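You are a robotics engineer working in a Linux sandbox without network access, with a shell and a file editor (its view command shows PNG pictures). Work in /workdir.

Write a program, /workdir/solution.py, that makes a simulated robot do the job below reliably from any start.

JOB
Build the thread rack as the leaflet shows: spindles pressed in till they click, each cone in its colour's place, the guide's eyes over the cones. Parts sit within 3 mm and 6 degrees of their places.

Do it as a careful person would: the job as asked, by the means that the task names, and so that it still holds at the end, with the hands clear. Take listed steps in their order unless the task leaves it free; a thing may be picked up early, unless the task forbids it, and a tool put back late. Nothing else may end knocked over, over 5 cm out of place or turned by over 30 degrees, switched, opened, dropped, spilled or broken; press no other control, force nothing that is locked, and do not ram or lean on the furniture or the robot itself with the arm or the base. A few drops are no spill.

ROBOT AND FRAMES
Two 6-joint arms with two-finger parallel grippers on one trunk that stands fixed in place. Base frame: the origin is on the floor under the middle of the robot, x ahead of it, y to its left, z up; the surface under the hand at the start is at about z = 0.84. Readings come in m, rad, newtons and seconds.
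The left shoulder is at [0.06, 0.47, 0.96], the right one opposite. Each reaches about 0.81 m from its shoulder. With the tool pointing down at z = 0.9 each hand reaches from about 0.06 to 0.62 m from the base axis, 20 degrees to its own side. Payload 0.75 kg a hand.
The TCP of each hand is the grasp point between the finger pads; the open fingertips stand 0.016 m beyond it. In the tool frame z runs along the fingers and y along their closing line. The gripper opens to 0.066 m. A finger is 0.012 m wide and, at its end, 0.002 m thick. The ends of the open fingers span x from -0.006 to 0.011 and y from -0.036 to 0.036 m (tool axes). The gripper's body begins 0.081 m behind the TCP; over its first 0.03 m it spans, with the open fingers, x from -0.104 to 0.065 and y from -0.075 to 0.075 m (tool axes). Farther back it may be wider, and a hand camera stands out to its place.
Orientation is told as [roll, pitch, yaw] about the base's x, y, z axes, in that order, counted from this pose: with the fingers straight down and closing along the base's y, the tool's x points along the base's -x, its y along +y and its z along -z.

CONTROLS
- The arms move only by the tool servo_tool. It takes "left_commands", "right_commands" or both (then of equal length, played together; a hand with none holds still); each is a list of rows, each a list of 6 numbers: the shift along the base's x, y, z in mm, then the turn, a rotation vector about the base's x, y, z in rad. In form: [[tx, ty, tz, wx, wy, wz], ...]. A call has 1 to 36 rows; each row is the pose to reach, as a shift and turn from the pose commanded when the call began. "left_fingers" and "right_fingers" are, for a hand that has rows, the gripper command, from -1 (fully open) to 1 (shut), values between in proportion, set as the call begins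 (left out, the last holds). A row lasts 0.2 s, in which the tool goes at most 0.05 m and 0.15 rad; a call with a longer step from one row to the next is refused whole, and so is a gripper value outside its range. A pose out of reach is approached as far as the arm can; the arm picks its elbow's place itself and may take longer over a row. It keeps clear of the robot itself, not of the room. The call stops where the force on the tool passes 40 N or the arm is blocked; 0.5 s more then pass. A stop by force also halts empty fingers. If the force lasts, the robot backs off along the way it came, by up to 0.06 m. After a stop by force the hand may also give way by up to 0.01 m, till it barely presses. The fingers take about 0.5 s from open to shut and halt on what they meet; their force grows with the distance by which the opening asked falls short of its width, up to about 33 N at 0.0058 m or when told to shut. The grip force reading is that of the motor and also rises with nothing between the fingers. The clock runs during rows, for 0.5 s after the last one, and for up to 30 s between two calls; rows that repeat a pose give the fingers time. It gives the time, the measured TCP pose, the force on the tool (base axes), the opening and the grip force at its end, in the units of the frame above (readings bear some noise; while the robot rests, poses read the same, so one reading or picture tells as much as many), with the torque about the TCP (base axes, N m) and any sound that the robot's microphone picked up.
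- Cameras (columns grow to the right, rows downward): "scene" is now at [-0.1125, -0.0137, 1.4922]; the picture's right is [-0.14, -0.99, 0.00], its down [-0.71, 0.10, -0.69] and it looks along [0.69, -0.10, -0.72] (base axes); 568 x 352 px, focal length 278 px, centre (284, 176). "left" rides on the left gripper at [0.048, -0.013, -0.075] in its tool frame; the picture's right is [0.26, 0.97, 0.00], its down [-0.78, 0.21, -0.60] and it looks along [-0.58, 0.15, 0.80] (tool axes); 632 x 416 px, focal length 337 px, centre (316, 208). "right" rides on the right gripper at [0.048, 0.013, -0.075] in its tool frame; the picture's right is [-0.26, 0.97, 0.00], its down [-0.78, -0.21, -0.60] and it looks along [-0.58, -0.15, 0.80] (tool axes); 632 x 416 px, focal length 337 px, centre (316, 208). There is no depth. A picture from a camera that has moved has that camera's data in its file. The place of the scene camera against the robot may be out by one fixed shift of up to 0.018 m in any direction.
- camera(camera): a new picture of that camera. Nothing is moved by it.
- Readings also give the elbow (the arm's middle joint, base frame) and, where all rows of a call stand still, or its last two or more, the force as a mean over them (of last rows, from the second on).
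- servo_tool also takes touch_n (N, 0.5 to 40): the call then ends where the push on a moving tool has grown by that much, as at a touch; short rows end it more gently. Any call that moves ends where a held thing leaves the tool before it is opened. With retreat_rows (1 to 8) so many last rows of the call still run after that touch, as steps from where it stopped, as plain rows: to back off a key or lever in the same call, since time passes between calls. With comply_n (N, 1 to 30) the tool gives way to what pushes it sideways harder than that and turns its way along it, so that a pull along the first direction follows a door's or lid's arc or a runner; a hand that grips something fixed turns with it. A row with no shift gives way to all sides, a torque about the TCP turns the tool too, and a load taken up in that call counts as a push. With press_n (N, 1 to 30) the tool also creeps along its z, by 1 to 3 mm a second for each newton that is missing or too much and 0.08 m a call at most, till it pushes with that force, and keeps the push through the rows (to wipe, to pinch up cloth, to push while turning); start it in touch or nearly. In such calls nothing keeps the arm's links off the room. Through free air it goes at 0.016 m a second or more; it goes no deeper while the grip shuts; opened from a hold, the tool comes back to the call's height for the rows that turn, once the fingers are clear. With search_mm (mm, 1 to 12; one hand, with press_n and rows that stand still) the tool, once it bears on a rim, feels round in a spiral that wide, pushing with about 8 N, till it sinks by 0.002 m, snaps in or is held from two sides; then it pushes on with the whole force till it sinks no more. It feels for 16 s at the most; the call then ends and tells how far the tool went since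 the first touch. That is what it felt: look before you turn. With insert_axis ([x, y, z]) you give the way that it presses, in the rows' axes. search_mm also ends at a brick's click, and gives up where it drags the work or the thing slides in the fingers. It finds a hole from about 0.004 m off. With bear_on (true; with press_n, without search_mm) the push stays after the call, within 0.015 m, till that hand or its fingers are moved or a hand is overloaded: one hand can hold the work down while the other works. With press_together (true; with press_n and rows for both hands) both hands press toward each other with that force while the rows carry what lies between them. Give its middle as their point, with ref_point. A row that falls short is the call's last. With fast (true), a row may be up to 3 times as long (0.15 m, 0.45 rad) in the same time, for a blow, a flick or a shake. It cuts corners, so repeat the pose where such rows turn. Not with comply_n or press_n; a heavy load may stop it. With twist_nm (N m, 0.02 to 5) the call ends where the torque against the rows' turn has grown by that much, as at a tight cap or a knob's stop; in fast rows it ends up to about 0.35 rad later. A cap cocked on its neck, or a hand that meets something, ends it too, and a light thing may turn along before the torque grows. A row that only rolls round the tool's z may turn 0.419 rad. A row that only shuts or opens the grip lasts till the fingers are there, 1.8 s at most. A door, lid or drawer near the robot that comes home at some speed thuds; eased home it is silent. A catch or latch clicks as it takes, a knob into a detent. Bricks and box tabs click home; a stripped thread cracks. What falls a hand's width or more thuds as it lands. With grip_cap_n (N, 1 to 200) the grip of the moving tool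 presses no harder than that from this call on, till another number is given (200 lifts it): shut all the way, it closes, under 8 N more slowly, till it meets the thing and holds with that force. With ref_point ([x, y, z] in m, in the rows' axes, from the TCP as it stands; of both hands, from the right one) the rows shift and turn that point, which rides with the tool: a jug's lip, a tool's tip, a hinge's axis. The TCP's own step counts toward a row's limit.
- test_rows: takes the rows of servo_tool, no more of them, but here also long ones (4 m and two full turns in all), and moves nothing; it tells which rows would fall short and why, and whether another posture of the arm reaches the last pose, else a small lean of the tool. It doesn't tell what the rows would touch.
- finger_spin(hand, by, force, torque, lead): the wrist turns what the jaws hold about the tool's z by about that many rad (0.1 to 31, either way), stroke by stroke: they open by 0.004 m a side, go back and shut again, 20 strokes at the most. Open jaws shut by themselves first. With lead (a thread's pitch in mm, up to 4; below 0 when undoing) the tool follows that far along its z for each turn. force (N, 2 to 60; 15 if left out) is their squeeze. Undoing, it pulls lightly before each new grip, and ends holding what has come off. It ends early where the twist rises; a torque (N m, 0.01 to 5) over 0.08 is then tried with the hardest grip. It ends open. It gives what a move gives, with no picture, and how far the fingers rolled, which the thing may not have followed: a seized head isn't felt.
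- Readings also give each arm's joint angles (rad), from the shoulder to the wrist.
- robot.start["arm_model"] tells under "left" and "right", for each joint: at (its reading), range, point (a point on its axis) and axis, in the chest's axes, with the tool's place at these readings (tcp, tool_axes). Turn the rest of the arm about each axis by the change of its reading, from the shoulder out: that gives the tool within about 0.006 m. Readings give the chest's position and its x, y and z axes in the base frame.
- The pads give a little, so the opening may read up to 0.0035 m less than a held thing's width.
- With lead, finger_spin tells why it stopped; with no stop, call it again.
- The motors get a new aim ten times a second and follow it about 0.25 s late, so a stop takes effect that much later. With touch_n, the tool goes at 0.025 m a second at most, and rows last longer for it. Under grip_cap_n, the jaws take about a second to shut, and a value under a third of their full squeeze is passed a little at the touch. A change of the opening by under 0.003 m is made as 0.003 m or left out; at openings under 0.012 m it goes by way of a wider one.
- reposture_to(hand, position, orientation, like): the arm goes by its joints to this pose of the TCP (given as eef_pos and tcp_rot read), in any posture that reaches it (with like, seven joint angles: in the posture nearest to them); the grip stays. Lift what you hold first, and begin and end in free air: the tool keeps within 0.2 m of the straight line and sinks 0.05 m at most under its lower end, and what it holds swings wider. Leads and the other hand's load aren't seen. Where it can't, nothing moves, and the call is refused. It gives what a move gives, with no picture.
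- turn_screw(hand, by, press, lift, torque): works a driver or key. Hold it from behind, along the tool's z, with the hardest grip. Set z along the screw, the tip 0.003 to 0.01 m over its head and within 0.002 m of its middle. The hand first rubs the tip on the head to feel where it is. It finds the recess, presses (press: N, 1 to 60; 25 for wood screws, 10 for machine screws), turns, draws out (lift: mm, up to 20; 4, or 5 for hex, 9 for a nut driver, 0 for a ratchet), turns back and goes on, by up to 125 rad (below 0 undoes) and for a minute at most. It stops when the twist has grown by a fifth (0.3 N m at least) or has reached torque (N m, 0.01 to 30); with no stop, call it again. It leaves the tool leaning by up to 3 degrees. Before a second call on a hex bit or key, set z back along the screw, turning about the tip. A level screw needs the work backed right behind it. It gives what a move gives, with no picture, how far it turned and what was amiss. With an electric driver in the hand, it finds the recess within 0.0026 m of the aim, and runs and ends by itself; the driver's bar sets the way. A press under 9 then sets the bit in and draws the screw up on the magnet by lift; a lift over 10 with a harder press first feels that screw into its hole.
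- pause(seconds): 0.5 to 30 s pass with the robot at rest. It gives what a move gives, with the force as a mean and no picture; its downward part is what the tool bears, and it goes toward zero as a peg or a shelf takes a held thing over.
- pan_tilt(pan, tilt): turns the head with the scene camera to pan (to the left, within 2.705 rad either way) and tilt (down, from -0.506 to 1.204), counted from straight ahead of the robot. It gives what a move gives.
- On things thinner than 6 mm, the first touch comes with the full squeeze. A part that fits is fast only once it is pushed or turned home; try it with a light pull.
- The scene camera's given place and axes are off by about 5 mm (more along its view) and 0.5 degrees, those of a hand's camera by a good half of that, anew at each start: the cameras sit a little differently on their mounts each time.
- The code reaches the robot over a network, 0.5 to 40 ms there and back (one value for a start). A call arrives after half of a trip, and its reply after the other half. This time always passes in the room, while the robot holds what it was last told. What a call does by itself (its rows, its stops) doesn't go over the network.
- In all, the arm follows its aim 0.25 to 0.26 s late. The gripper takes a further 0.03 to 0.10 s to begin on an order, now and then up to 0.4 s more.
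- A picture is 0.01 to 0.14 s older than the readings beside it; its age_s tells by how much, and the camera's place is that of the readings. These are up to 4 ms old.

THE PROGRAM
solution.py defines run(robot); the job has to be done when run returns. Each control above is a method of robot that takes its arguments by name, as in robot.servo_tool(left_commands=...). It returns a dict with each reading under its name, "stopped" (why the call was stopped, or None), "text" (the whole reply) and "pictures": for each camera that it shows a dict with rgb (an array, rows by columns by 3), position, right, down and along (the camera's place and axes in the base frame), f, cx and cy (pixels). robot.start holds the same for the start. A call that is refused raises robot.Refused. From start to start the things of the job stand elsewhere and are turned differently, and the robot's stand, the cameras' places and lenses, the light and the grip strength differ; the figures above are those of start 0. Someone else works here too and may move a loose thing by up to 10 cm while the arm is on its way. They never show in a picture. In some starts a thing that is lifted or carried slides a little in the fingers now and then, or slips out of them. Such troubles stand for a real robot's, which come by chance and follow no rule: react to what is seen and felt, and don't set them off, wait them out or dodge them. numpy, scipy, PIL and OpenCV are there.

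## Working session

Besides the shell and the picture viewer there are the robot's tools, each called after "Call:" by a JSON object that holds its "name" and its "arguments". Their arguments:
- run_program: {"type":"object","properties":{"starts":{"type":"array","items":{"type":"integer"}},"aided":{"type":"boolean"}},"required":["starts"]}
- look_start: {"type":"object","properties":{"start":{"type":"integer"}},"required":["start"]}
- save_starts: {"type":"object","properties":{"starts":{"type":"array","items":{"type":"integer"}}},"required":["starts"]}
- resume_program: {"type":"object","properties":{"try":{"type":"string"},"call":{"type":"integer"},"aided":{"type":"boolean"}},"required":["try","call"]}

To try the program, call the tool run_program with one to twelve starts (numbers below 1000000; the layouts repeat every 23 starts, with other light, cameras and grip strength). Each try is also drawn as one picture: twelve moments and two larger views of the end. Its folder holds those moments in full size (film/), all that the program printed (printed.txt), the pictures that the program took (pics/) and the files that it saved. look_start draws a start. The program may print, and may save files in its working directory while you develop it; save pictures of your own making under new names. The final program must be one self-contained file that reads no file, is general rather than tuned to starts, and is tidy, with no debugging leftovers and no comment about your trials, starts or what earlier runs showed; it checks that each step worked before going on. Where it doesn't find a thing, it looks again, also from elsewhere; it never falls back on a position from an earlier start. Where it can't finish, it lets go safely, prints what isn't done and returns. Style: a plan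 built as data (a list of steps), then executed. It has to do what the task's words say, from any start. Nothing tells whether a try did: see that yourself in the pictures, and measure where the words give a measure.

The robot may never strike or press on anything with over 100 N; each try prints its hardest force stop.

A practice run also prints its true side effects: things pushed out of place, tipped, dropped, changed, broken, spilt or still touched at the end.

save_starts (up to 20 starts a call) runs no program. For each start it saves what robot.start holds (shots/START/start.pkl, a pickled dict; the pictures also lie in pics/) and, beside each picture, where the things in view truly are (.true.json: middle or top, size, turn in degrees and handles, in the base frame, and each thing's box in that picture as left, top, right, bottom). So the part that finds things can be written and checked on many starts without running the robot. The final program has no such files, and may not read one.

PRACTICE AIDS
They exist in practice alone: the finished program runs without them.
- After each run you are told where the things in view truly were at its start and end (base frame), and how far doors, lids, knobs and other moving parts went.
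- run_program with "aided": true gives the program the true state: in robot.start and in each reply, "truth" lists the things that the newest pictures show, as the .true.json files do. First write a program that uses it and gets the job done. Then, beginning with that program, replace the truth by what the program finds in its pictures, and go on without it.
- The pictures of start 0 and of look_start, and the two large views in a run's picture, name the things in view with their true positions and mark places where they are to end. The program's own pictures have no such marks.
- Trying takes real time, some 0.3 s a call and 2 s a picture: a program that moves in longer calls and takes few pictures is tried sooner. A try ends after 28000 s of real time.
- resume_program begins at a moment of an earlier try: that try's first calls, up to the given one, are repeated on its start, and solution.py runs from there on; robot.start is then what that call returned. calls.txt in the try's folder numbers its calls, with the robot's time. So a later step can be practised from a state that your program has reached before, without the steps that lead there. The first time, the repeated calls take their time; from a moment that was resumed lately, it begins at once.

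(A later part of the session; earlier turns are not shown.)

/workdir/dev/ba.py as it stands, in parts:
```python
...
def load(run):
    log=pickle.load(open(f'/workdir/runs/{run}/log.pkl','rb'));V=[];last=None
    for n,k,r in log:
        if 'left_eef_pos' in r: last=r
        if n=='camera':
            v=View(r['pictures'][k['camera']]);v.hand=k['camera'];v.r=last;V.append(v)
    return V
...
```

```bash
cd /workdir && cat src/k_handler.py src/l_job.py
```

```text
# ---------------------------------------------------------------------------
# Picking things up and putting them in place
# ---------------------------------------------------------------------------
GRIPPED_DOUBT = doubts((2, 0.5, 2), (1.5, 3, 1.5))
CREEP_DOUBT = doubts((0.4, 0.1, 0.4), (0.2, 0.6, 0.2))
KNOCKED_DOUBT = doubts((1, 0.2, 1), (0.6, 2, 0.6))
NUDGED_DOUBT = doubts((1.5, 1.5, 0.2), (0.3, 0.3, 1))
SEATED_DOUBT = doubts((0.7, 0.7, 4), (1, 1, 1))
CLICKED_DOUBT = doubts(0.2, 0.3)
LEANING_DOUBT = doubts(0.4, 1.2)
FEELING_ROUND = [np.zeros(3)] + [rot(Z, 2.4 * i)[:, X] * 0.55 * math.sqrt(i) for i in range(1, 10)]


class Handler(Planner):
    """Carries out the planner's ways, and checks each move by sight and feel."""

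    def grasp(self, thing, leg):
        """Closes the fingers on a thing, after two looks at it. Tells whether it was still where it had been."""
        arm, grip, planned, middle = leg.arm, leg.hold.grip, thing.pose, thing.middle
        hold, opening = inverse(planned) @ leg.source.best(leg.index)[1], grip.opening * MM
        ends = arm.reachable([backed(planned @ hold, STANDOFF), planned @ hold])
        self.failures[arm].append(ends[1])
        self.make_way(arm, ends, opening)
        self.travel(arm, ends[0], opening)
        arm.way_out = backed(planned @ hold, STANDOFF)
        if thing.parent is None:
            thing.loosen(NUDGED_DOUBT, pose(middle))
        for distance in (18 * MM, None):
            self.look(arm)
            swung = norm(gap(planned, thing.pose)[3:]) > 15 * DEG
            if not thing.known or norm(thing.middle - middle) > 12 * MM or swung:
                self.failures[arm].pop()
                self.back_out(arm)
                return False
            if distance:
                arm.slide(backed(thing.pose @ hold, distance))
        goal = lifted(thing.pose @ hold, -grip.dip * MM)
        if not arm.glide(goal, 6 * MM):
            raise Trouble(f"the fingers did not get round the {thing.name}")
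        arm.settle(goal, np.array([2, 2, 1.3]) * MM)
        arm.grip = grip
        arm.set_fingers(0)
        if not -6 < arm.width / MM - grip.width < 3:
            thing.missing = thing.parent not in self.arms
            raise Trouble(f"the fingers did not close on the {thing.name}")
        miss = gap(np.eye(4), inverse(arm.pose) @ thing.pose @ hold) * [1, 0, 1, 0, 1, 0]
        thing.put(arm.pose @ small_move(miss) @ inverse(hold), GRIPPED_DOUBT, arm, arm.pose)
        arm.held, thing.mounted, thing.lost_at = thing, False, None
        self.failures[arm].pop()
        return True

    def pick(self, thing, leg):
        """Grips a thing and takes it up."""
        arm, host, stood = leg.arm, thing.parent, thing.pose
        if self.grasp(thing, leg):
            gripped = arm.tool(arm.planned)
            arm.way_out = lifted(gripped, leg.source.rise)
            if not arm.glide(lifted(arm.way_out, -HOVER), 10 * MM):
                arm.glide(gripped, 5 * MM)
                self.let_go(arm, stood, SEATED_DOUBT, host)
                thing.may_move = host is not self.base
                raise Trouble(f"the {thing.name} is fast")
            self.back_out(arm)
            self.check(arm, arm)

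    def back_out(self, arm):
        """Returns from close work to free air."""
        goal, arm.way_out = arm.way_out, None
        if goal is not None:
            arm.slide(goal)

    def let_go(self, arm, where, deviations, parent=None, about=None):
        """Opens the fingers on a thing that stays at this pose, and draws them away."""
        thing, arm.held = arm.held, None
        thing.put(where, deviations, parent, about)
        self.open_and_leave(arm)

    def open_and_leave(self, arm):
        arm.way_out = backed(arm.tool(arm.planned), STANDOFF)
        arm.set_fingers(arm.grip.opening * MM)
        self.back_out(arm)

    def watch(self, arm, points, poses):
        """Brings the other hand's camera to where it sees these points while the arm works at these poses.
        Returns that hand, or None, which leaves the watching to the head."""
        observer = arm.partner
        busy = [solid for q in arm.angles_for(poses) for solid in arm.solids(q, WIDEST)]
        q = self.vantage(observer, points, (0.17, 0.21, 0.26, 0.32, 0.4), 62 * DEG, self.obstacles() + busy)
        path = None if q is None else self.route(observer, q, WIDEST)
        if path is None:
            return None
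        observer.follow(path, WIDEST)
        return observer

    def check(self, arm, *eyes):
        """Looks at the thing in a hand."""
        thing = arm.held
        if not arm.gripping:
            raise Trouble(f"the {thing.name} has slipped out of the fingers")
        thing.loosen(CREEP_DOUBT, arm.pose)
        for eye in eyes:
            gripped, view = inverse(arm.pose) @ thing.pose, self.look(eye)
            if eye:
                self.refit_held(view, arm, gripped)

    def carrying(self, arm, where):
        """The tool's pose that brings the thing in the hand to this pose."""
        return where @ inverse(arm.held.pose) @ arm.pose

    def carry(self, arm, where, *later):
        """Takes the thing in a hand to a pose, with the other arm clear of it and of the later poses of the tool."""
        self.make_way(arm, arm.angles_for([self.carrying(arm, where), *later]), WIDEST)
        self.travel(arm, arm.reachable(self.carrying(arm, where)))

    def set_down(self, arm, where):
        self.carry(arm, lifted(where, HOVER), self.carrying(arm, where))
        self.check(arm, arm)
        arm.way_out = self.carrying(arm, lifted(where, HOVER))
        arm.glide(self.carrying(arm, lifted(where, -1 * MM)), 5 * MM)
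        middle = arm.held.middle
        self.let_go(arm, *self.resting(arm.held.shape, where[:3, :3], middle), about=pose(middle))
        self.look(arm)

    def hand_over(self, giver, where, seat):
        """Holds a thing out at this pose, where the other hand takes it."""
        thing = giver.held
        self.carry(giver, where)
        self.check(giver, giver)
        leg = self.takeover(thing, giver, giver.q, thing.pose, self.targets(thing, seat))
        if leg.cost == np.inf:
            self.failures[giver].append(giver.q)
            raise Trouble(f"the {thing.name} cannot be handed over")
        if self.grasp(thing, leg):
            giver.held = leg.arm.way_out = None
            self.open_and_leave(giver)
            self.check(leg.arm, leg.arm)

    def fetch(self, things, seat):
        """Gets one of these things into a hand that can mount it. Returns the arm, and the seat turned to suit it."""
        for _ in range(10):
            held = [thing for thing in things if thing.parent in self.arms]
            for needed in ([seat.host], things):
                if not any(thing.known for thing in needed):
                    self.search(needed)
                if not any(thing.known for thing in needed):
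                    raise Trouble(f"the {needed[0].name} is nowhere to be seen")
            legs, thing = min(((self.plan_legs(thing, seat), thing) for thing in held or things if thing.known),
                              key=lambda way: cost_of(way[0]))
            leg = legs[0]
            if cost_of(legs) == np.inf:
                self.clear_the_way(thing, seat)
            elif not held:
                self.pick(thing, leg)
            elif len(legs) == 1:
                return leg.arm, dataclasses.replace(seat, offset=inverse(seat.host.pose) @ leg.end)
            elif leg.target.rise:
                self.set_down(leg.arm, leg.end)
            else:
                self.hand_over(leg.arm, leg.end, seat)
        raise Trouble(f"the {things[0].name} could not be fetched")

    def clear_the_way(self, thing, seat):
        """Moves a loose part aside that keeps the hands from a thing."""
        loose = [other for other in self.located if other.kind.grips and not other.mounted and other is not thing]
        for other in sorted(loose, key=lambda other: norm(other.middle - thing.middle) - other.shape.height)[:3]:
            if thing.parent not in self.arms and cost_of(self.plan_legs(thing, seat, other)) < np.inf:
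                return self.put_aside(other, thing.middle)
        raise Trouble(f"no hand can take the {thing.name} to its place")

    def put_aside(self, thing, shunned=None):
        """Sets a thing down in a free spot, from where it can be taken again."""
        for _ in range(3):
            sources, legs = self.sources(thing), []
            for spot in self.free_spots(thing, shunned):
                legs.append(self.leg_to(thing, sources, spot, HOVER, (False, True)))
                if sum(leg.cost < np.inf for leg in legs) == 4:
                    break
            if not legs or cheapest(legs).cost == np.inf:
                break
            leg = cheapest(legs)
            if leg.arm.held is thing:
                return self.set_down(leg.arm, leg.end)
            self.pick(thing, leg)
        raise Trouble(f"the {thing.name} cannot be put aside")

    def enter(self, arm, seat):
        """Lines the thing in a hand up over its seat and lets it in a little way. Returns the watching arm."""
        def tool(height, aside=0):
            return self.carrying(arm, moved(seat.pose, UP * (seat.depth + height) + aside))

        def confirm():
            change = gap(poses[0], tool(HOVER))
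            if not seat.host.known or norm(change[:3]) > 15 * MM or norm(change[3:]) > 9 * DEG:
                raise Trouble(f"the {thing.name} or its place has moved")

        thing, poses = arm.held, [tool(HOVER), tool(-seat.depth), backed(tool(-seat.depth), STANDOFF)]
        self.carry(arm, lifted(seat.pose, seat.depth + HOVER), *poses)
        mouth, entry = lifted(seat.pose, seat.depth)[:3, 3], min(14 * MM, 0.55 * seat.depth)
        observer = self.watch(arm, mouth + np.outer([2, 10, 20, 35], UP) * MM, poses)
        self.check(arm, arm, observer)
        arm.heard = ""
        for aside in np.array(FEELING_ROUND) * seat.play:
            confirm()
            arm.way_out = tool(HOVER)
            arm.glide(tool(8 * MM, aside), 4.5 * MM)
            self.check(arm, observer)
            confirm()
            arm.glide(tool(2.5 * MM, aside), 2.5 * MM)
            arm.settle(tool(2.5 * MM, aside), np.array([0.7 * seat.play, 0.7 * seat.play, 5 * MM]))
            went_down = arm.glide(tool(-entry, aside), 2.7 * MM)
            if arm.clicked:
                return observer
            if went_down:
                thing.loosen(KNOCKED_DOUBT, arm.pose)
                self.check(arm, arm, observer)
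                foot = apply(inverse(seat.pose), thing.pose[:3, 3])
                if foot[Z] < seat.depth - 0.5 * entry and norm(foot[:2]) < 2 * seat.play + 1.5 * MM:
                    return observer
            arm.glide(tool(HOVER), 6 * MM)
            thing.loosen(KNOCKED_DOUBT, arm.pose)
            self.check(arm, arm, observer)
        raise Trouble(f"the {thing.name} does not go in")

    def press(self, arm, seat):
        """Pushes the thing in a hand down, harder and harder, till it snaps in or slides in the fingers."""
        tool = self.carrying(arm, seat.pose)
        for force in seat.forces:
            if arm.clicked or arm.pose[Z, 3] < tool[Z, 3] - 4 * MM:
                break
            arm.push(tool, seat.pose[:3, 3], force)
        if seat.forces:
            arm.push(tool, seat.pose[:3, 3], 4)

    def mount(self, things, seat):
        """Fetches one of these things and puts it in its seat. Returns the thing."""
        arm, turned_seat = self.fetch(things, seat)
        thing, observer = arm.held, self.enter(arm, turned_seat)
        if not arm.clicked:
            arm.glide(self.carrying(arm, lifted(turned_seat.pose, 1 * MM)), 7 * MM)
        self.press(arm, turned_seat)
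        self.leave_in_seat(arm, seat, observer)
        return thing

    def leave_in_seat(self, arm, seat, observer):
        """Lets go of a thing that is down in its seat, and makes sure that it stays there."""
        thing, host = arm.held, seat.host
        if seat.tips:
            against_its_weight = 0.8 * MM * seat.pose[:3, X]
            arm.settle(moved(arm.pose, seat.off_plumb(thing) + against_its_weight), np.array([0.6, 0.6, 5]) * MM)
            host.put(host.parent.pose @ host.offset, LEANING_DOUBT, host.parent)
        thing.depth, thing.mounted, thing.may_move = seat.depth, True, not (seat.clicks and arm.clicked)
        self.let_go(arm, seat.pose, SEATED_DOUBT if thing.may_move else CLICKED_DOUBT, host)
        self.base.loosen(NUDGED_DOUBT / 2)
        views = [self.look(observer), self.look(arm)]
        thing.mounted, thing.missing = False, thing.may_move and not any(view.sees(thing) for view in views)
        if not self.is_seated(thing, seat):
            raise Trouble(f"the {thing.name} has not gone home")

    def straighten(self, thing, seat):
        """Grips a thing in its seat again, as long as the host under it leans."""
        for _ in range(3):
            if norm(seat.off_plumb(thing)) < 2 * MM:
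                return
            leg = self.leg_to(thing, self.sources(thing), thing.pose, 0)
            if leg.cost < np.inf and self.grasp(thing, leg):
                leg.arm.way_out = lifted(leg.arm.pose, leg.source.rise)
                self.check(leg.arm, leg.arm)
                self.leave_in_seat(leg.arm, seat, None)
        if norm(seat.off_plumb(thing)) > 3 * MM:
            raise Trouble(f"the {seat.host.name} leans")

    @staticmethod
    def is_seated(thing, seat):
        if thing.missing or thing.offset is None or isinstance(thing.parent, Arm) or (seat.clicks and thing.may_move):
            return False
        return norm(thing.pose[:3, 3] - seat.pose[:3, 3]) < 3 * MM and lean(inverse(seat.pose) @ thing.pose) < 5 * DEG

    def recover(self, seats):
        """Gets the hands into free air after a mishap, and notes what they have lost."""
        for arm in self.arms:
            if arm.held and not arm.gripping:
                self.note_fall(arm, seats)
            if arm.way_out is not None and not arm.held and arm.grip and arm.width < (arm.grip.opening - 3) * MM:
                arm.set_fingers(arm.grip.opening * MM)
            self.back_out(arm)
            arm.reset_aim()

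    def note_fall(self, arm, seats):
        """Takes a thing that has left a hand to be straight below, perhaps in one of these seats, till it is seen."""
        thing, arm.held = arm.held, None
        seat = min(seats, key=lambda seat: norm((thing.pose[:3, 3] - seat.pose[:3, 3])[:2]))
        if norm((thing.pose[:3, 3] - seat.pose[:3, 3])[:2]) < 6 * MM:
            thing.put(seat.pose, SEATED_DOUBT, seat.host)
            thing.depth = seat.depth
        else:
            thing.put(*self.resting(thing.shape, rot(Z, heading(thing.pose[:3, X])), thing.middle))
        thing.missing, thing.lost_at = True, thing.middle
        self.robot.pause(seconds=2)
# ---------------------------------------------------------------------------
# The job
# ---------------------------------------------------------------------------
HEAD_TURNS = [(-0.1, 0.9), (-0.1, 0.8), (0.1, 1.0), (-0.3, 0.9), (0.3, 0.85)]
TRIES = 6
SURVEY_SPOTS = [((0, 250), 0.2), ((-50, 420), 0.1), ((30, 60), 0.5)]


@dataclasses.dataclass(frozen=True)
class Step:
    part: str
    place: str


KIT = ([("base", BASE_KIND, 1)] + [(colour + " cone", kind, 1) for colour, kind in CONE_KINDS.items()]
       + [("pad", PAD_KIND, 3), ("holder", HOLDER_KIND, 3), ("spindle", SPINDLE_KIND, 3),
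          ("guide", GUIDE_KIND, 1), ("mast", MAST_KIND, 1)])
PLAN = ([Step("spindle", place) for place in ("right", "middle", "left")]
        + [Step("pad", place) for place in ("right", "middle", "left")]
        + [Step("holder", place) for place in ("left", "middle", "right")]
        + [Step("red cone", "left"), Step("yellow cone", "middle"), Step("blue cone", "right"),
           Step("mast", "socket"), Step("guide", "socket")])


def at(x, y, z=0):
    return pose(np.array([x, y, z]) * MM)


class Job(Handler):
    """The kit, and how far the plan has got."""

    def __init__(self, robot):
        super().__init__(robot)
        for name, kind, count in KIT:
            for _ in range(count):
                self.add(name, kind)
        self.stands = [self.add("stand", Kind(shape)) for shape in (STAND, STAND, STAND, MAST_BLOCK)]
        (self.base,), (self.mast,), self.done = self.named("base"), self.named("mast"), {}

    def named(self, name):
        return [thing for thing in self.things if thing.name == name]

    def map_table(self, view):
        """Locates the stands on the board, with the parts in them, and then all the loose parts."""
        standing = self.named("spindle") + [self.mast]
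        for stand, part, place in zip(self.stands, standing, STAND_PLACES + [MAST_BLOCK_PLACE]):
            stand.put(self.board.pose @ at(*place), doubts(0.1, 0.1), self.board)
            part.put(stand.pose, doubts(0.2, 0.5), stand)
            part.depth = stand.shape.height
        self.study(view, self.located, [self.board])
        self.furniture[1:] = [(TABLE_TOP, self.board.pose), (LEAFLET, self.board.pose @ at(315, -17, -11))]
        self.balance(view)
        self.seek(view)

    def survey(self):
        """Finds all parts with the head, and then looks at them with both hands, which also calibrates these."""
        for arm in self.arms:
            arm.reset_aim()
            arm.follow(joint_path(arm, [arm.q, arm.q + [0, -0.25, 0, 0, 0, 0]]))
            self.park(arm)
        for pan, tilt in HEAD_TURNS:
            self.turn_head(pan, tilt)
            view = self.snapshot(None)
            if self.find_board(view):
                break
        else:
            raise Trouble("the kit's board is not in sight")
        self.map_table(view)
        for arm in self.arms:
            for (x, y), steepness in SURVEY_SPOTS:
                self.inspect(arm, apply(self.board.pose, np.array([x, y * arm.side, 20]) * MM), steepness)
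        for thing in self.things:
            if thing.kind.stances:
                self.make_sure_of(thing)

    def seat(self, step):
        """Where the part of a step belongs."""
        if step.part == "spindle":
            return Seat(self.base, at(*HOLE_PLACES[step.place], 3), 15 * MM, 1 * MM, tuple(range(8, 37, 3)), True)
        if step.part == "mast":
            return Seat(self.base, at(*SOCKET_PLACE, 18), 26 * MM, 1.2 * MM, (6, 10))
        if step.part == "guide":
            return Seat(self.mast, at(0, 0, 180.5), 19.5 * MM, 1.5 * MM, (6,), tips=True)
        height = 15 if step.part == "pad" else 24
        return Seat(self.done[Step("spindle", step.place)], at(0, 0, height), (90 - height) * MM,
                    (3 if "cone" in step.part else 1.5) * MM)

    def carry_out(self, step):
        """Mounts one part, trying anew after a mishap."""
        seat = self.seat(step)
        things = [thing for thing in self.named(step.part) if not thing.mounted]
        self.failures = {arm: [] for arm in self.arms}
        self.board.loosen(NUDGED_DOUBT / 4)
        for tries_left in range(TRIES)[::-1]:
            try:
                self.look()
                for thing in things:
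                    if not thing.known:
                        self.make_sure_of(thing)
                home = [thing for thing in things if self.is_seated(thing, seat)]
                thing = home[0] if home else self.mount(things, seat)
                if seat.tips:
                    self.straighten(thing, seat)
                self.done[step], thing.mounted = thing, True
                return
            except Trouble as trouble:
                print(f"{step.part}, {step.place}: {trouble}")
                self.recover([seat] + [Seat(stand, pose(), stand.shape.height, 0) for stand in self.stands])
                if not tries_left:
                    raise

    def finish(self):
        """Sets down what the hands still hold, and takes them away from the work."""
        for arm in self.arms:
            with contextlib.suppress(Trouble, self.robot.Refused):
                if arm.held:
                    self.put_aside(arm.held)
        for arm in self.arms * 2:
            with contextlib.suppress(Trouble, self.robot.Refused):
                self.park(arm)


def run(robot):
    job = Job(robot)
    try:
        job.survey()
        for step in PLAN:
            job.carry_out(step)
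    except (Trouble, robot.Refused) as trouble:
        print(f"Giving up: {trouble}")
    job.finish()
    undone = [f"{step.part} ({step.place})" for step in PLAN if step not in job.done]
    print("Not done: " + ", ".join(undone) if undone else "The thread rack is built.")
```

```bash
cd /workdir && ls && ls runs | tail -30 && cat build.py && cat dev/case.py && cat dev/v13.py && cat dev/x5.py && cat dev/hooks.py
```

```text
bak
build.py
dev
lk.py
mont.py
ov.py
pics
runs
shots
solution.py
src
start0
v
zoom.py
030_start41
030_start43
030_start44
030_start45
030_start52
031_start37
031_start38
031_start41
031_start43
031_start46
031_start47
031_start49
031_start50
031_start56
031_start57
031_start59
031_start65
032_start41
033_start48
033_start51
033_start53
033_start54
033_start55
033_start56
033_start58
033_start62
033_start63
033_start67
033_start68
033_start75
#!/usr/bin/env python3
"""build.py [experiment.py [run call]] : final build, or dev build with hooks and an experiment"""
import glob,sys,pickle,base64,zlib
s=''.join(open(f).read().rstrip('\n')+'\n\n\n' for f in sorted(glob.glob('/workdir/src/*.py'))).rstrip('\n')+'\n'
if len(sys.argv)>1:
    s+=open('/workdir/dev/dbg.py').read()+open('/workdir/dev/state.py').read()+open('/workdir/dev/hooks.py').read()
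    st=None
    if len(sys.argv)>2:
        st=pickle.load(open(glob.glob(f'/workdir/runs/{sys.argv[2]}/states.pkl')[0],'rb'))[int(sys.argv[3])]
    s+='RESUME=pickle.loads(zlib.decompress(base64.b64decode(%r)))\n'%base64.b64encode(zlib.compress(pickle.dumps(st)))
    s+=open('/workdir/dev/'+sys.argv[1]).read()+'\ndef run(robot): dev_run(robot,body)\n'
open('/workdir/solution.py','w').write(s);compile(s,'solution.py','exec');print(s.count('\n'),'lines')
exec(open('/workdir/dev/lib.py').read());exec(open('/workdir/dev/state.py').read())
class Stub:
    class Refused(Exception): pass
    def camera(s,camera): return s.reply
def dec(r):
    r=dict(r);r['pictures']={c:{**p,'rgb':cv2.imdecode(p['rgb'],1)} for c,p in r['pictures'].items()};return r
class Run:
    def __init__(s,name):
        s.d=glob.glob('/workdir/runs/'+name)[0];s.name=s.d.split('/')[-1]
        s.log=pickle.load(open(s.d+'/log.pkl','rb'));s.looks=pickle.load(open(s.d+'/looks.pkl','rb')) if os.path.exists(s.d+'/looks.pkl') else {}
        s.marks=pickle.load(open(s.d+'/states.pkl','rb'))
    def job(s,n,st=None):
        r=Stub();r.start=s.log[0][2];j=Job(r);name=None
        if st is None: name,st=s.looks[n];r.reply=dec(s.log[n][2])
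        load_state(j,{**st,'c':st['c'].astype(float)});j.truth=s.log[n][2].get('truth') or []
        return j,{a.name:a for a in j.arms}.get(name)
def line(j,v,least=12):
    def terr(t):
        e=truth_error(t,j.truth) if isinstance(t,Thing) else None
        return '' if e is None else '[far]' if norm(e[0])>60 else str(e[0].round().astype(int)).replace('  ',' ').replace('[ ','[')
    return ' '.join('%s%d/%d%s'%(t.name[:3],100*v.sights[t][0],v.sights[t][1],terr(t)) for t in j.things+j.fingers if v.sights.get(t,(0,0))[1]>=least and t.name!='stand')+' '+' '.join('-'+t.name[:3] for t in j.things if not t.known)
exec(open('/workdir/dev/case.py').read())
# v13.py out run:step ... : rod candidates (with an extra lost rod), true or phantom
out=[]
def novelty(j,v,shape,where):
    tr=v.trace(shape,where,j.blockers(v));p,n,_,_=v.lay_out(tr,where)
    if not len(p): return 0,0
    P,N=[],[]
    for b in j.located+(j.fingers if v.arm else []):
        t=v.trace(b.shape,b.pose,j.blockers(v,b))
        if len(t.points): a,c,_,_=v.lay_out(t,b.pose);P.append(a);N.append(c)
    P,N=np.vstack(P),np.vstack(N);ap=p[:,None]-P
    ex=((norm(ap)<16)&(np.abs((ap*N).sum(-1))<1.5)&(np.abs(n@N.T)>.95)).any(1)
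    o,c=v.nearest_edges(p,n,1.5);s=np.minimum(1,1.5*c)*np.exp(-.5*(o/.8)**2)
    return 1-ex.mean(),(s*~ex).sum()/max(s.sum(),1e-6)
for a in sys.argv[2:]:
    name,rng=a.split(':');R=Run(name);lo,hi,st=map(int,rng.split(','))
    for n in [n for n in sorted(R.looks) if lo<=n<=hi][::st]:
        j,arm=R.job(n);v=j.snapshot(arm)
        b=[x for x in j.truth if 'board' in x['name']]
        lying={nm:[x for x in j.truth if x['name']==TRUE_NAMES[nm] and 60<x['tilt']<120 and x['centre'][2]<.885] for nm in('mast','spindle')}
        for t in j.things:
            if t.name in lying and t.offset is not None and t.parent is None: t.offset=None
        j.study(v,j.placed+(j.fingers if arm else []));j.balance(v)
        for nm,kind in(('mast',MAST_KIND),('spindle',SPINDLE_KIND)):
            t=j.add(nm,kind);c=j.candidates(v,[t]);j.things.pop();got=False
            for k,(r,w,d) in enumerate(c):
                if r<.35: continue
                m=apply(w,kind.shape.middle);true=any(norm(m-x['centre'])<.015 for x in lying[nm]);got|=true
                e=dict(run=name,n=n,cam=v.camera.name,kind=nm,r=r,m=m,w=w,true=true,nov=novelty(j,v,kind.shape,w));out.append(e)
                print(name,n,v.camera.name,nm,'TRUE ' if true else 'false','%.2f'%r,(m*1000).round(),'nov %.2f %.2f'%e['nov'],flush=True)
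            for x in lying[nm]:
                if not got and j.unhidden(v,np.array([x['centre']])+UP*.006).all(): print(name,n,v.camera.name,nm,'MISSED',flush=True)
pickle.dump(out,open(sys.argv[1],'wb'))
body=real_run

# ---- dev hooks ----
import pickle,time,traceback,os,base64,zlib
np.set_printoptions(precision=1,suppress=True,linewidth=220)
DETAIL=[];SAVE=True;OUT='.'
def note(*a): DETAIL.append(' '.join(map(str,a)))
class Log:
    def __init__(s,robot):
        s.truth={};s.robot=robot;s.start=robot.start;s.Refused=robot.Refused;s.log=[];s.add('start',{},robot.start)
    def add(s,n,k,r):
        if 'left_eef_pos' in r: s.last=r
        if r.get('truth'): s.truth={'now':r['truth']}
        r=dict(r)
        if SAVE: r['pictures']={c:{**p,'rgb':cv2.imencode('.png',p['rgb'])[1]} for c,p in (r.get('pictures') or {}).items()}
        s.log.append((n,k,r))
    def __getattr__(s,n):
        def f(**k):
            r=getattr(s.robot,n)(**k);s.add(n,k,r)
            extra=[l for l in r['text'].split('\n') if l and (not l.startswith(('left','right','chest','head','t:','truth','force stops so far','Force stops so far')) or 'of reach' in l)] if n!='camera' else []
            extra=[l for l in extra if not l.startswith('Played') or len(l)>60]
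            extra=[l for l in extra if not l.startswith('stops so far')]
            if extra and n not in('reposture_to','pan_tilt'): note('   #%d'%(len(s.log)-1),n,{a:b for a,b in k.items() if 'commands' not in a},' | '.join(extra)[:400])
            return r
        return f
def terr(job,t):
    e=truth_error(t,getattr(job.robot,'truth',{}).get('now',[]))
    return '' if e is None or norm(e[0])>60 else str(e[0].round().astype(int)).replace('  ',' ').replace('[ ','[')
_look=Lookout.look;LOOKS={}
def look(self,arm=None,*a,**k):
    t0=time.time();st=dump_state(self);st['c']=st['c'].astype(np.float32);LOOKS[len(self.robot.log)]=(arm and arm.name,st)
    v=_look(self,arm,*a,**k);n=len(self.robot.log)-1
    note('#%d look %s %.1fs'%(n,arm.name if arm else 'head',time.time()-t0),' '.join('%s%d/%d%s'%(t.name[:3],100*v.sights[t][0],v.sights[t][1],terr(self,t) if ERRS else '') for t in self.things+self.fingers if v.sights.get(t,(0,0))[1]>=12 and t.name!='stand'),
         'LOST:' if any(not t.known for t in self.things) else '',*[t.name for t in self.things if not t.known])
    cv2.imwrite(OUT+'/o%04d.jpg'%n,overlay(self,v),[1,88])
    return v
Lookout.look=look
ERRS=True
STATES={}
def mark(job,label):
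    n=len(job.robot.log)-1;STATES[n]=(label,dump_state(job));note('== call',n,'t=%.0f'%job.robot.last['t'],label)
def dev_run(robot,body):
    L=Log(robot);t0=time.time()
    try: body(L)
    except Exception: print(traceback.format_exc()[-1500:])
    finally:
        print('calls',len(L.log),'pics',sum(n=='camera' for n,_,_ in L.log),'t',L.last['t'],'real %.0f'%(time.time()-t0))
        open(OUT+'/detail.txt','w').write('\n'.join(DETAIL)+'\n')
        if SAVE: pickle.dump(L.log,open('log.pkl','wb'));pickle.dump(STATES,open('states.pkl','wb'));pickle.dump(LOOKS,open('looks.pkl','wb'))
_step=Arm.step
def step(self,goal):
    m=_step(self,goal);note('      step %s z %.1f miss'%(self.name[0],goal[2,3]*1000),m*1000,'F',self.force,'w %.1f'%(self.width*1000));return m
Arm.step=step
def rel(job,t,seat):
    g=gap(seat,t.pose);return 'rel %s tilt %s sd %s'%(g[:3]*1000,swing(seat[:3,2],t.pose[:3,2])/DEG,np.sqrt(np.diag(t.doubt(t.pose[:3,3],job.base)))*1000)
def truths(job,name):
    return [(x['centre'],x['tilt'],x['foot_top_z']) for x in job.robot.truth.get('now',[]) if x['name']==name]

def show(l):
    h=l.hold
    return '%s%d/%d(%.1f)'%(l.arm.name[0].upper(),math.acos(-h.pose[2,2])/DEG+.5,h.grip.spot[2],l.cost)+('*' if h.pose[2,0]<-.01 else '')
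def spy(cls,name,text=lambda self,r,*a:'',marked=False):
    f=getattr(cls,name)
    def g(self,*a,**k):
        t0=time.time();r=f(self,*a,**k);note('  >',name,'#%d'%(len(self.robot.log)-1),'%.1fs'%(time.time()-t0),text(self,r,*a))
        if marked: mark(self,name)
        return r
    setattr(cls,name,g)
spy(Planner,'plan_legs',lambda s,r,t,*a:t.name+' '+'+'.join(map(show,r)))
spy(Handler,'grasp',lambda s,r,t,l:'%s %s w %.1f F %.0f'%(r,t.name,l.arm.width*1000,s.robot.last[l.arm.name+'_finger_force']))
spy(Handler,'watch',lambda s,r,*a:str(r and r.name))
spy(Handler,'enter',lambda s,r,a,seat:rel(s,a.held,seat.pose))
for _n in('set_down','hand_over','clear_the_way','recover'): spy(Handler,_n)
spy(Lookout,'search');_rf=Lookout.refit_held
def refit_held(self,v,a,g):
    p=a.held.pose;_rf(self,v,a,g);d=gap(p,a.held.pose)
    if norm(d)>0: note('  > refit_held','%.0fmm/%.0fdeg'%(norm(d[:3])*1e3,norm(d[3:])/DEG),terr(self,a.held),'0%.0fmm%.2f'%(norm(d[:3])*1e3,v.sights[a.held][0]))
Lookout.refit_held=refit_held
spy(Arm,'push',lambda s,r,t,p,F:'%s %s F %s %s'%(F,gap(t,s.pose)[:3]*1000,s.force,s.heard))
spy(Handler,'leave_in_seat',lambda s,r,a,seat,o:str(seat.off_plumb(s.guide)*1000) if seat.tips else '')
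_print=print
def print(*a): _print(*a);note('!!',*a)
_carry_out=Job.carry_out
def carry_out(self,step):
    if step in self.done: return
    _carry_out(self,step);mark(self,'%s %s %s'%(step.part,step.place,gap(self.seat(step).pose,self.done[step].pose)[:3]*1000))
Job.carry_out=carry_out
_survey=Job.survey
def survey(self):
    if RESUME: return load_state(self,RESUME[1])
    _survey(self);mark(self,'surveyed')
Job.survey=survey
real_run=run
```

View /workdir/start0/pics/000_scene.png

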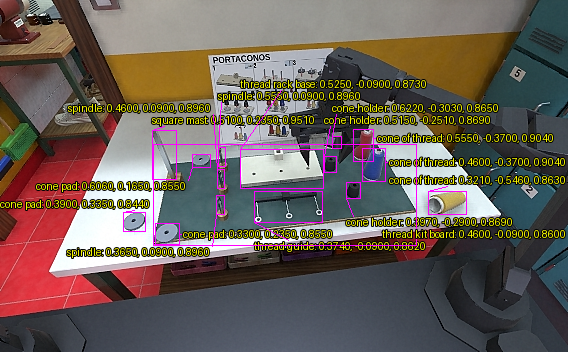

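```bash
cd /workdir && ./ov.py 033_start75 | cut -c1-260; echo; ./ov.py 033_start68 | cut -c1-260
```

```text
## 033_start75
   21 surveyed +21/6
   86 spindle right +65/16 R55/54 rf7mm0.72 rf7mm0.65 14s
  133 spindle middle +47/11 L45/72 rf6mm0.71 rf4mm0.53 14s
  183 spindle left +50/11 L45/36 rf4mm0.71 rf1mm0.76 20s
  234 pad right +51/11 L10/5
  282 pad middle +48/11 L50/5 rf0mm0.68 rf1mm0.89
  368 pad left +86/16 L35/5 set_do clear_ L35/5 rf2mm0.76 rf1mm0.71
  422 holder left +54/11 R36/21
  475 holder middle +53/13 R18/21 search rf2mm0.91
  525 holder right +50/11 R18/21
  575 red cone +50/11 R50/62
  624 yellow cone +49/11 R50/62 rf1mm0.96
  672 blue cone +48/11 R50/62
  end [no hand can take the mast to its place] recove [no hand can take the mast to its place] recove [no hand can take the mast to its place] recove [no hand can take the mast to its place] recove [no hand can take the mast to its place] recove [no hand can t

## 033_start68
   20 surveyed +20/6
   68 spindle right +48/11 R55/54 rf1mm0.76 14s
  132 spindle middle +64/14 L45/72 17s
  end L40/36?moved [no hand can take the spindle to its place] recove [no hand can take the spindle to its place] recove [no hand can take the spindle to its place] recove [no hand can take the spindle to its place] recove [no hand can take the spindle to its 
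```

```bash
cd /workdir && grep -v "step [lr] z" runs/033_start75/detail.txt | awk '/== call/ {c++} c>=6' | cut -c1-330 | head -90
```

```text
== call 282 t=666 pad middle [ 0.1 -0.1 -0.2]
#283 look head 20.6s boa95/96 bas88/73[0 -1 0] red87/32[-1 -2 0] yel87/118[-1 -1 1] blu84/113[-1 -2 1] pad96/40[0 -1 0] pad96/34[0 -2 0] hol96/45[-1 -2 0] hol96/52[-1 -1 1] hol90/42[-1 -2 0] spi88/31[0 -1 0] spi77/20[0 -1 0] gui91/97[0 -1 0] mas91/93[1 -1 0] LOST: guide
  > plan_legs #283 4.0s pad L0/5(inf)
  > plan_legs #283 0.4s pad L35/5(2.1)
#288 look left 1.6s boa76/72 bas92/135[-1 -1 0] hol73/19[-1 -1 1] gui84/185[-1 -1 0] mas91/96[0 0 0] fin95/77 fin74/77 
#290 look left 2.7s boa83/71 bas95/111[-1 -1 0] hol82/34[-2 -1 1] spi96/15[-1 -1 0] gui86/218[-1 -1 0] mas76/102[0 0 0] fin96/77 fin72/77 
  > grasp #298 48.8s True mast w 11.2 F 23
#303 look left 2.3s boa95/75 bas88/233[-1 -1 0] pad87/48[0 -1 0] pad88/45[-1 0 0] hol82/61[-2 -1 1] spi86/27[-1 0 0] spi85/92[-1 -1 0] gui87/181[-1 -1 0] mas94/68[0 0 0] fin91/64 fin31/69 
#306 look left 1.6s boa82/22 mas94/68[-2 -1 0] fin92/64 fin33/69 
#314 look left 18.1s boa94/34 mas36/100[-3 0 -2] fin90/77 fin79/77 LOST: mast
  > set_down #314 56.4s 
  > clear_the_way #314 126.5s 
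  > plan_legs #314 0.7s pad L35/5(2.0)
#318 look left 14.9s pad75/135[0 -1 0] fin94/77 fin88/72 LOST: mast
#320 look left 9.7s pad54/108[-1 -1 0] fin96/77 fin94/72 LOST: mast
  > grasp #328 55.9s True pad w 52.4 F 23
#332 look left 12.7s pad74/98[-1 -1 -1] fin96/67 fin92/68 LOST: mast
  > plan_legs #332 0.0s pad L35/5(0.6)
  > watch #334 4.9s right
#335 look left 44.6s boa53/15 bas90/283[0 0 0] pad77/98[0 -1 0] pad82/116[-1 -1 0] pad64/52[-1 0 0] spi67/52[-1 0 0] spi71/109[0 0 0] spi56/24[0 0 0] gui51/97[-1 0 0] fin93/67 fin83/68 LOST: mast
#336 look right 34.9s boa99/32 bas89/249[0 0 0] pad78/89[0 -1 0] pad72/122[-1 0 0] spi74/108[0 0 0] spi66/101[0 -1 0] gui63/167[-1 0 0] fin15/38 fin96/66 fin94/71 fin88/76 LOST: mast
#340 look right 11.6s boa97/28 bas91/242[0 0 0] pad82/89[0 -1 0] pad74/123[-1 0 0] spi78/103[0 0 0] spi65/59[0 -1 0] gui63/164[-1 0 0] fin17/37 fin93/65 fin95/71 fin85/76 LOST: mast
#354 look left 33.3s bas86/147[0 0 0] pad45/87[-1 0 -1] pad77/94[-1 -1 0] pad76/83[-1 -1 0] spi56/16[-1 -1 0] spi73/108[0 0 0] spi44/55[0 -1 0] gui54/87[-1 0 0] fin92/68 fin82/68 LOST: mast
  > refit_held 2mm/11deg [-1 0 0] 02mm0.76
#355 look right 99.7s boa97/34 bas87/239[0 0 0] pad53/79[-1 -1 1] pad82/121[-1 0 0] spi76/107[0 0 0] spi59/71[0 -1 0] gui63/170[-1 0 0] fin20/36 fin66/64 fin96/71 fin88/76 LOST: mast
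  > refit_held 1mm/1deg [0 -1 0] 01mm0.71
  > enter #355 312.3s rel [-0.9  0.6 59. ] tilt [ 4.1  9.4 -0. ] sd [0.3 0.7 0.5]
#367 look right 33.6s boa95/42 bas91/226[-1 0 0] pad89/110[0 0 0] pad79/121[-1 -1 0] spi75/107[0 0 0] spi71/92[-1 -1 0] gui59/169[-1 0 0] mas69/154 fin44/25 fin83/70 fin95/71 fin85/76 
#368 look left 41.6s bas74/164[0 0 0] pad87/94[0 0 0] pad76/71[-1 -1 0] pad74/110[-1 0 0] spi86/35[0 0 0] spi72/64[-1 0 0] gui41/94[-1 0 0] mas70/191 fin92/77 fin84/72 
  > leave_in_seat #368 83.2s 
== call 368 t=877 pad left [ 0.4  0.4 -0.4]
#369 look head 15.3s boa95/106 bas86/115[-1 0 0] red96/13[-1 -1 0] yel86/99[-2 -1 1] blu87/114[-2 -1 1] pad96/50[-1 -1 0] pad95/49[-1 0 0] hol92/45[-1 -1 0] hol96/51[-1 -1 1] spi81/30[0 0 0] spi84/19[-1 -1 0] gui90/158[-1 0 0] mas66/70 
  > plan_legs #369 1.0s holder R36/21(1.3)
  > plan_legs #369 1.4s holder R36/21(1.2)
  > plan_legs #369 1.6s holder R36/21(2.5)
#372 look right 5.1s boa92/20 bas90/59[0 0 0] pad73/69[-1 -1 0] hol85/156[-1 -1 0] hol94/151[-1 -1 1] gui62/13[-1 0 0] fin90/75 fin91/77 
#374 look right 4.6s bas79/20[0 0 0] hol81/120[-1 -1 0] hol77/150[-1 -1 1] gui61/23[-1 0 0] fin94/75 fin93/77 
  > grasp #379 32.3s True holder w 32.1 F 23
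#383 look right 2.4s bas63/28[0 0 0] hol90/154[-1 -1 0] hol73/131[-1 -1 1] fin83/70 fin94/63 
  > plan_legs #383 0.1s holder R35/21(1.0)
  > watch #391 17.0s left
#392 look right 25.1s boa81/31 bas90/263[0 0 0] pad72/23[0 0 0] hol74/131[0 -1 0] gui53/87[-1 0 0] fin83/70 fin96/63 
#393 look left 18.7s boa91/63 bas91/223[-1 0 0] red91/83[-1 -1 0] blu91/89[-1 -1 1] pad88/120[0 0 0] pad88/80[-1 -1 1] pad88/110[-1 0 0] hol90/120[0 1 0] hol90/91[-1 -1 0] spi60/78[-1 0 0] spi79/86[-1 0 0] spi69/91[-1 0 0] gui80/255[-1 0 0] mas82/66 fin76/77 fin92/72 fin83/41 fin32/39 
#395 look left 4.7s boa92/64 bas92/222[-1 0 0] red91/82[-1 -1 0] blu92/91[-1 -1 1] pad89/119[0 0 0] pad88/77[-1 -1 1] pad88/110[-1 0 0] hol90/119[0 0 1] hol89/92[-1 -1 0] spi64/80[-1 0 0] spi82/86[-1 0 0] spi70/92[-1 0 0] gui81/253[-1 0 0] mas85/66 fin75/77 fin92/72 fin63/38 fin20/39 
#409 look right 32.3s boa98/12 bas87/177[-1 0 0] pad60/24[0 0 0] pad65/12[-1 0 0] hol87/120[-1 -1 0] spi72/25[-1 0 0] gui36/73[-1 0 0] mas86/22 fin84/70 fin90/63 LOST: guide
#410 look left 57.1s boa89/58 bas93/195[-1 0 0] red95/81[-1 -1 0] yel75/44[-2 0 1] blu90/96[-1 -1 1] pad90/118[0 0 0] pad88/77[-1 -1 1] pad91/79[-1 0 0] hol85/121[0 -1 0] hol90/88[-1 -1 0] spi59/80[0 0 0] spi83/85[-1 0 0] spi57/41[-1 0 0] gui78/167[-1 0 0] mas80/39 fin76/77 fin91/72 fin62/55 fin19/37 
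  > enter #410 227.7s rel [-0.6 -0.6 53. ] tilt [-0.2  0.4  0. ] sd [0.2 0.3 0.2]
#421 look left 7.7s boa92/73 bas94/210[-1 0 0] red93/80[-1 -1 0] yel73/142[-2 0 1] blu91/98[-1 -1 1] pad88/95[-1 0 0] pad87/77[-1 -1 1] pad88/104[-1 0 0] hol92/80[-1 -1 0] hol83/94[-1 0 -1] hol90/86[-1 -1 0] spi58/77[0 0 0] spi88/86[-1 0 0] spi63/57[-1 0 0] gui79/239[-1 0 0] mas79/59 fin73/77 fin92/72 fin72/76 fin16/38 
#422 look right 75.3s bas86/80[-1 0 0] pad85/86[-1 0 0] pad89/47[-1 0 0] hol81/121[-1 0 0] spi51/86[-1 0 0] spi52/73[-1 0 0] gui38/189[-1 0 0] fin79/75 fin95/77 LOST: guide
  > leave_in_seat #422 88.4s 
== call 422 t=1006 holder left [ 0.5  0.2 -0.3]
#423 look head 25.9s boa98/106 bas87/61[-1 0 0] pad93/15[-1 0 0] hol96/45[-1 -1 0] gui88/124[-1 0 0] mas87/30 LOST: guide
  > plan_legs #423 0.8s holder R30/21(1.1)
  > plan_legs #423 0.9s holder R18/21(1.8)
#426 look right 38.1s bas63/78[-1 0 0] red85/18[-1 -1 0] pad62/73[-1 -1 1] hol76/150[-1 -1 0] hol97/22[-1 -1 0] spi66/19[0 0 0] gui52/100[-1 0 0] mas82/27 fin96/75 fin86/77 LOST: guide
#428 look right 1.4s bas39/56[-1 0 0] pad92/13[-1 -1 1] hol69/147[-1 -1 0] gui63/63[-1 0 0] fin96/75 fin77/77 LOST: base pad pad pad holder spindle spindle spindle
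  > grasp #432 65.8s True holder w 32.1 F 23
#436 look right 2.4s bas50/36[-1 0 0] hol75/126[-1 -1 1] gui80/30[-1 0 0] fin84/71 fin77/61 LOST: base pad pad pad holder spindle spindle spindle
#440 look head 4.8s boa94/176 bas85/213 red91/96[-1 -1 0] yel89/119[-2 -1 1] blu91/113[-1 -1 1] pad80/52[-1 0 0] pad95/53[-1 -1 1] pad96/56[-1 0 0] hol85/44[-1 0 0] hol93/42[-1 -1 0] spi84/39[0 0 0] spi70/38[-1 0 0] spi63/37[-1 0 0] gui91/157[-1 0 0] mas77/113 LOST: base pad pad pad holder spindle spindle spindle
#442 look left 54.6s boa90/41 bas81/315[-1 0 0] pad94/39[-1 0 0] pad82/83[-1 -1 1] pad76/63[-1 0 0] spi22/26[0 0 0] spi67/83[-1 0 0] gui58/352[-1 0 0] mas65/192 fin89/77 fin88/72 
  > search #442 86.8s 
  > plan_legs #442 0.0s holder R30/21(1.0)
  > watch #445 5.2s left
#446 look right 24.3s boa46/18 bas95/95[-1 0 0] pad84/71[-1 0 0] pad79/119[-1 -1 1] hol74/126[-1 0 0] hol98/20[-1 0 0] spi66/100[-1 0 0] spi50/25[-1 0 0] gui53/190[-1 0 0] fin86/70 fin94/61 
#447 look left 23.4s boa98/51 bas86/250[-1 0 0] red90/55[-1 -1 0] blu78/52[-2 -1 1] pad82/61[-1 0 0] pad85/78[-1 -1 1] pad86/121[-1 0 0] hol78/142[-2 -2 -1] hol83/116[-1 0 0] hol80/117[-1 -1 0] spi67/98[-1 0 0] spi68/73[-1 0 0] gui71/248[-1 0 0] fin91/77 fin84/72 fin23/26 fin39/51 
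  > refit_held 2mm/1deg [-1 -1 0] 02mm0.91
#451 look left 7.7s boa97/50 bas87/252[-1 0 0] red90/45[-1 -1 0] blu92/49[-2 -1 1] pad80/62[-1 0 0] pad86/70[-1 -1 1] pad86/122[-1 0 0] hol89/143[0 0 1] hol84/116[-1 0 0] hol79/116[-1 -1 0] spi57/24[-1 0 0] spi59/66[-1 0 0] spi73/74[-1 0 0] gui70/245[-1 0 0] fin91/77 fin87/72 fin13/35 fin53/60 
#463 look right 21.2s boa51/16 bas94/94[-1 0 0] pad87/53[-1 0 0] pad80/119[-1 -1 1] pad64/17[-1 0 0] hol74/117[-1 0 0] hol98/15[-1 0 0] spi56/100[-1 0 0] spi80/36[-1 0 0] gui52/203[-1 0 0] fin88/69 fin90/62 
#464 look left 23.0s boa97/52 bas86/234[-1 0 0] red81/15[-1 -1 0] blu90/33[-2 -1 1] pad82/62[-1 0 0] pad87/39[-1 -1 1] pad87/121[-1 0 0] hol93/142[-1 0 0] hol82/118[-1 0 0] hol80/123[-1 -1 0] spi59/61[-1 0 0] spi65/31[-1 0 0] spi74/76[-1 0 0] gui73/239[-1 0 0] fin91/77 fin86/72 fin10/37 fin37/61 
  > enter #464 174.9s rel [-0.1 -0.1 51.9] tilt [ 0.2  0.  -0. ] sd [0.4 0.7 0.7]
#474 look left 4.7s boa96/59 bas92/274[-1 0 0] red96/29[-1 -1 0] yel67/36[-2 -1 1] blu88/39[-2 -1 1] pad79/63[0 0 0] pad84/96[-1 -1 1] pad83/96[-1 0 0] hol87/93[-1 0 -1] hol79/126[-1 0 -1] hol79/93[-1 -1 0] spi60/93[0 0 0] spi69/64[-1 0 0] spi69/76[-1 0 0] gui75/232[-1 0 0] fin93/77 fin87/72 fin17/35 fin59/76 
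#475 look right 18.6s boa64/20 bas93/185[-1 0 0] pad75/113[-1 -1 1] pad67/89[-1 0 0] hol74/125[-1 0 0] spi69/101[0 0 0] spi65/71[-1 0 0] gui47/211[-1 0 0] fin93/75 fin93/77 
  > leave_in_seat #475 30.1s 
== call 475 t=1166 holder middle [ 0.6  0.2 -0.2]
#476 look head 11.8s boa95/162 bas88/175[-1 0 0] red89/94[-1 -1 0] yel86/65[-2 -1 1] blu95/76[-2 -1 1] pad92/40[0 0 0] pad88/50[-1 -1 1] pad93/44[-1 0 0] hol90/42[-1 0 0] hol87/42[-1 0 -1] hol90/42[-1 -1 0] spi83/33[0 0 0] spi62/19[-1 0 0] spi74/20[-1 0 0] gui90/157[-1 0 0] mas86/53 
  > plan_legs #476 2.3s holder R18/21(2.0)
#480 look right 3.4s boa54/21 bas91/111[-1 0 0] pad73/81[-1 -1 1] hol63/145[-1 -1 0] spi91/38[0 0 0] fin96/75 fin93/77 
#482 look right 3.3s boa62/17 bas76/96[-1 0 0] pad83/32[-1 -1 1] hol64/142[-1 0 0] fin95/75 fin93/77 
  > grasp #488 34.2s True holder w 33.3 F 23
#492 look right 1.4s boa57/15 bas84/76[-1 0 0] pad72/25[-1 -1 1] hol62/131[-1 -1 0] fin84/71 fin92/62 
  > plan_legs #492 0.1s holder R19/21(1.3)
  > watch #495 3.1s left
#496 look right 26.8s boa96/32 bas89/163[-1 0 0] red79/71[-1 -1 0] pad81/27[-1 -1 1] pad87/44[-1 0 0] hol66/133[-1 0 2] gui28/55[-2 -1 0] fin85/71 fin93/62 LOST: guide
#497 look left 20.0s boa96/39 bas90/282[-1 0 0] red93/67[-1 -1 0] yel76/196[-2 -1 1] blu83/186[-2 -1 1] pad86/111[-1 -1 0] pad83/93[-1 0 0] hol86/136[-1 0 0] hol87/117[-1 -1 0] spi72/95[-1 0 0] spi68/69[-1 0 0] gui71/192[-2 -1 0] fin95/77 fin86/72 fin17/37 fin65/57 
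#501 look left 3.5s boa95/34 bas91/279[-1 0 0] red87/66[-1 -1 0] yel77/190[-2 -1 1] blu85/193[-2 -1 1] pad85/114[-1 -1 0] pad84/93[-1 0 0] hol89/135[-1 0 0] hol88/119[-1 -1 0] spi61/75[-1 0 0] spi65/68[-1 0 0] gui66/199[-2 -1 0] fin92/77 fin83/72 fin19/37 fin77/57 
#512 look right 32.5s boa91/15 bas90/158[-1 0 0] red85/53[-1 -1 0] pad82/27[-1 -1 0] pad89/35[-1 0 0] hol87/124[-1 0 1] spi40/26[-1 0 0] gui21/43[-2 -1 0] fin86/72 fin94/63 LOST: guide
#513 look left 20.4s boa95/39 bas90/284[-1 0 0] red84/32[-1 -1 0] yel78/188[-2 -1 1] blu82/142[-2 -1 1] pad86/115[-1 -1 0] pad83/93[-1 0 0] hol87/133[-1 0 0] hol86/120[0 -1 0] spi64/42[-1 0 0] spi74/68[-1 0 0] gui69/195[-2 -1 0] fin93/77 fin87/72 fin19/36 fin78/58 
  > enter #513 165.9s rel [ 0.3  0.7 55.7] tilt [ 1.  -0.1 -0. ] sd [0.2 0.2 0.2]
#524 look left 4.3s boa91/36 bas90/277[-1 0 0] red82/144[-1 -1 0] yel73/188[-2 -1 1] blu82/189[-2 -1 1] pad89/91[-1 -1 1] pad89/94[-1 -1 0] hol86/136[-1 0 0] hol85/124[-1 -1 0] spi64/59[-1 0 0] spi62/68[-1 0 0] gui66/194[-2 -1 0] mas97/12 fin92/77 fin88/72 fin12/37 fin89/77 
#525 look right 5.5s boa82/19 bas93/115[-1 0 0] red82/84[-1 -1 0] pad97/74[-1 -1 1] hol73/113[-1 -1 0] spi56/59[-1 0 0] gui18/17[-2 -1 0] fin91/75 fin92/77 
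```

```bash
cd /workdir && cat mont.py zoom.py | head -40; python3 - <<'E'
import pickle,cv2,numpy as np
L=pickle.load(open('runs/033_start75/log.pkl','rb'))
ims=[]
for n in (314,369,440):
    p=list(L[n][2]['pictures'].values())[0]
    im=cv2.imdecode(p['rgb'],1)[...,::-1]
    o=cv2.imread('runs/033_start75/o%04d.jpg'%n)
    im=cv2.resize(im,(900,580),interpolation=cv2.INTER_CUBIC);o=cv2.resize(o,(900,580),interpolation=cv2.INTER_AREA)
    ims.append(np.hstack([im,o]))
cv2.imwrite('v/a.png',np.vstack(ims))
E
```

```text
import sys,cv2,numpy as np
def mont(files,out,cols=3,scale=1.0,crop=None,label=True):
    ims=[]
    for f in files:
        im=cv2.imread(f)
        if crop: im=im[crop[1]:crop[3],crop[0]:crop[2]]
        im=cv2.resize(im,None,fx=scale,fy=scale,interpolation=cv2.INTER_CUBIC if scale>1 else cv2.INTER_AREA)
        if label: cv2.putText(im,f[-34:],(4,14),cv2.FONT_HERSHEY_SIMPLEX,0.45,(0,255,255),1)
        ims.append(im)
    h=max(i.shape[0] for i in ims); w=max(i.shape[1] for i in ims)
    rows=(len(ims)+cols-1)//cols
    M=np.zeros((rows*h,cols*w,3),np.uint8)
    for k,i in enumerate(ims): M[k//cols*h:k//cols*h+i.shape[0],k%cols*w:k%cols*w+i.shape[1]]=i
    cv2.imwrite(out,M)
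if __name__=='__main__':
    mont(sys.argv[4:],sys.argv[1],int(sys.argv[2]),float(sys.argv[3]))
import cv2,numpy as np
def zoom(items,out,cols=3,size=480,gamma=1.0):
    ims=[]
    for f,cx,cy,r in items:
        im=cv2.imread(f) if isinstance(f,str) else f
        s=size/(2*r)
        M=np.array([[s,0,-(cx-r)*s],[0,s,-(cy-r)*s]])
        z=cv2.warpAffine(im,M,(size,size),flags=cv2.INTER_CUBIC)
        z=(255*(z/255.)**gamma).astype(np.uint8)
        ims.append(z)
    rows=(len(ims)+cols-1)//cols
    M=np.zeros((rows*size,cols*size,3),np.uint8)
    for k,i in enumerate(ims): M[k//cols*size:(k//cols+1)*size,k%cols*size:(k%cols+1)*size]=i
    cv2.imwrite(out,M)
```

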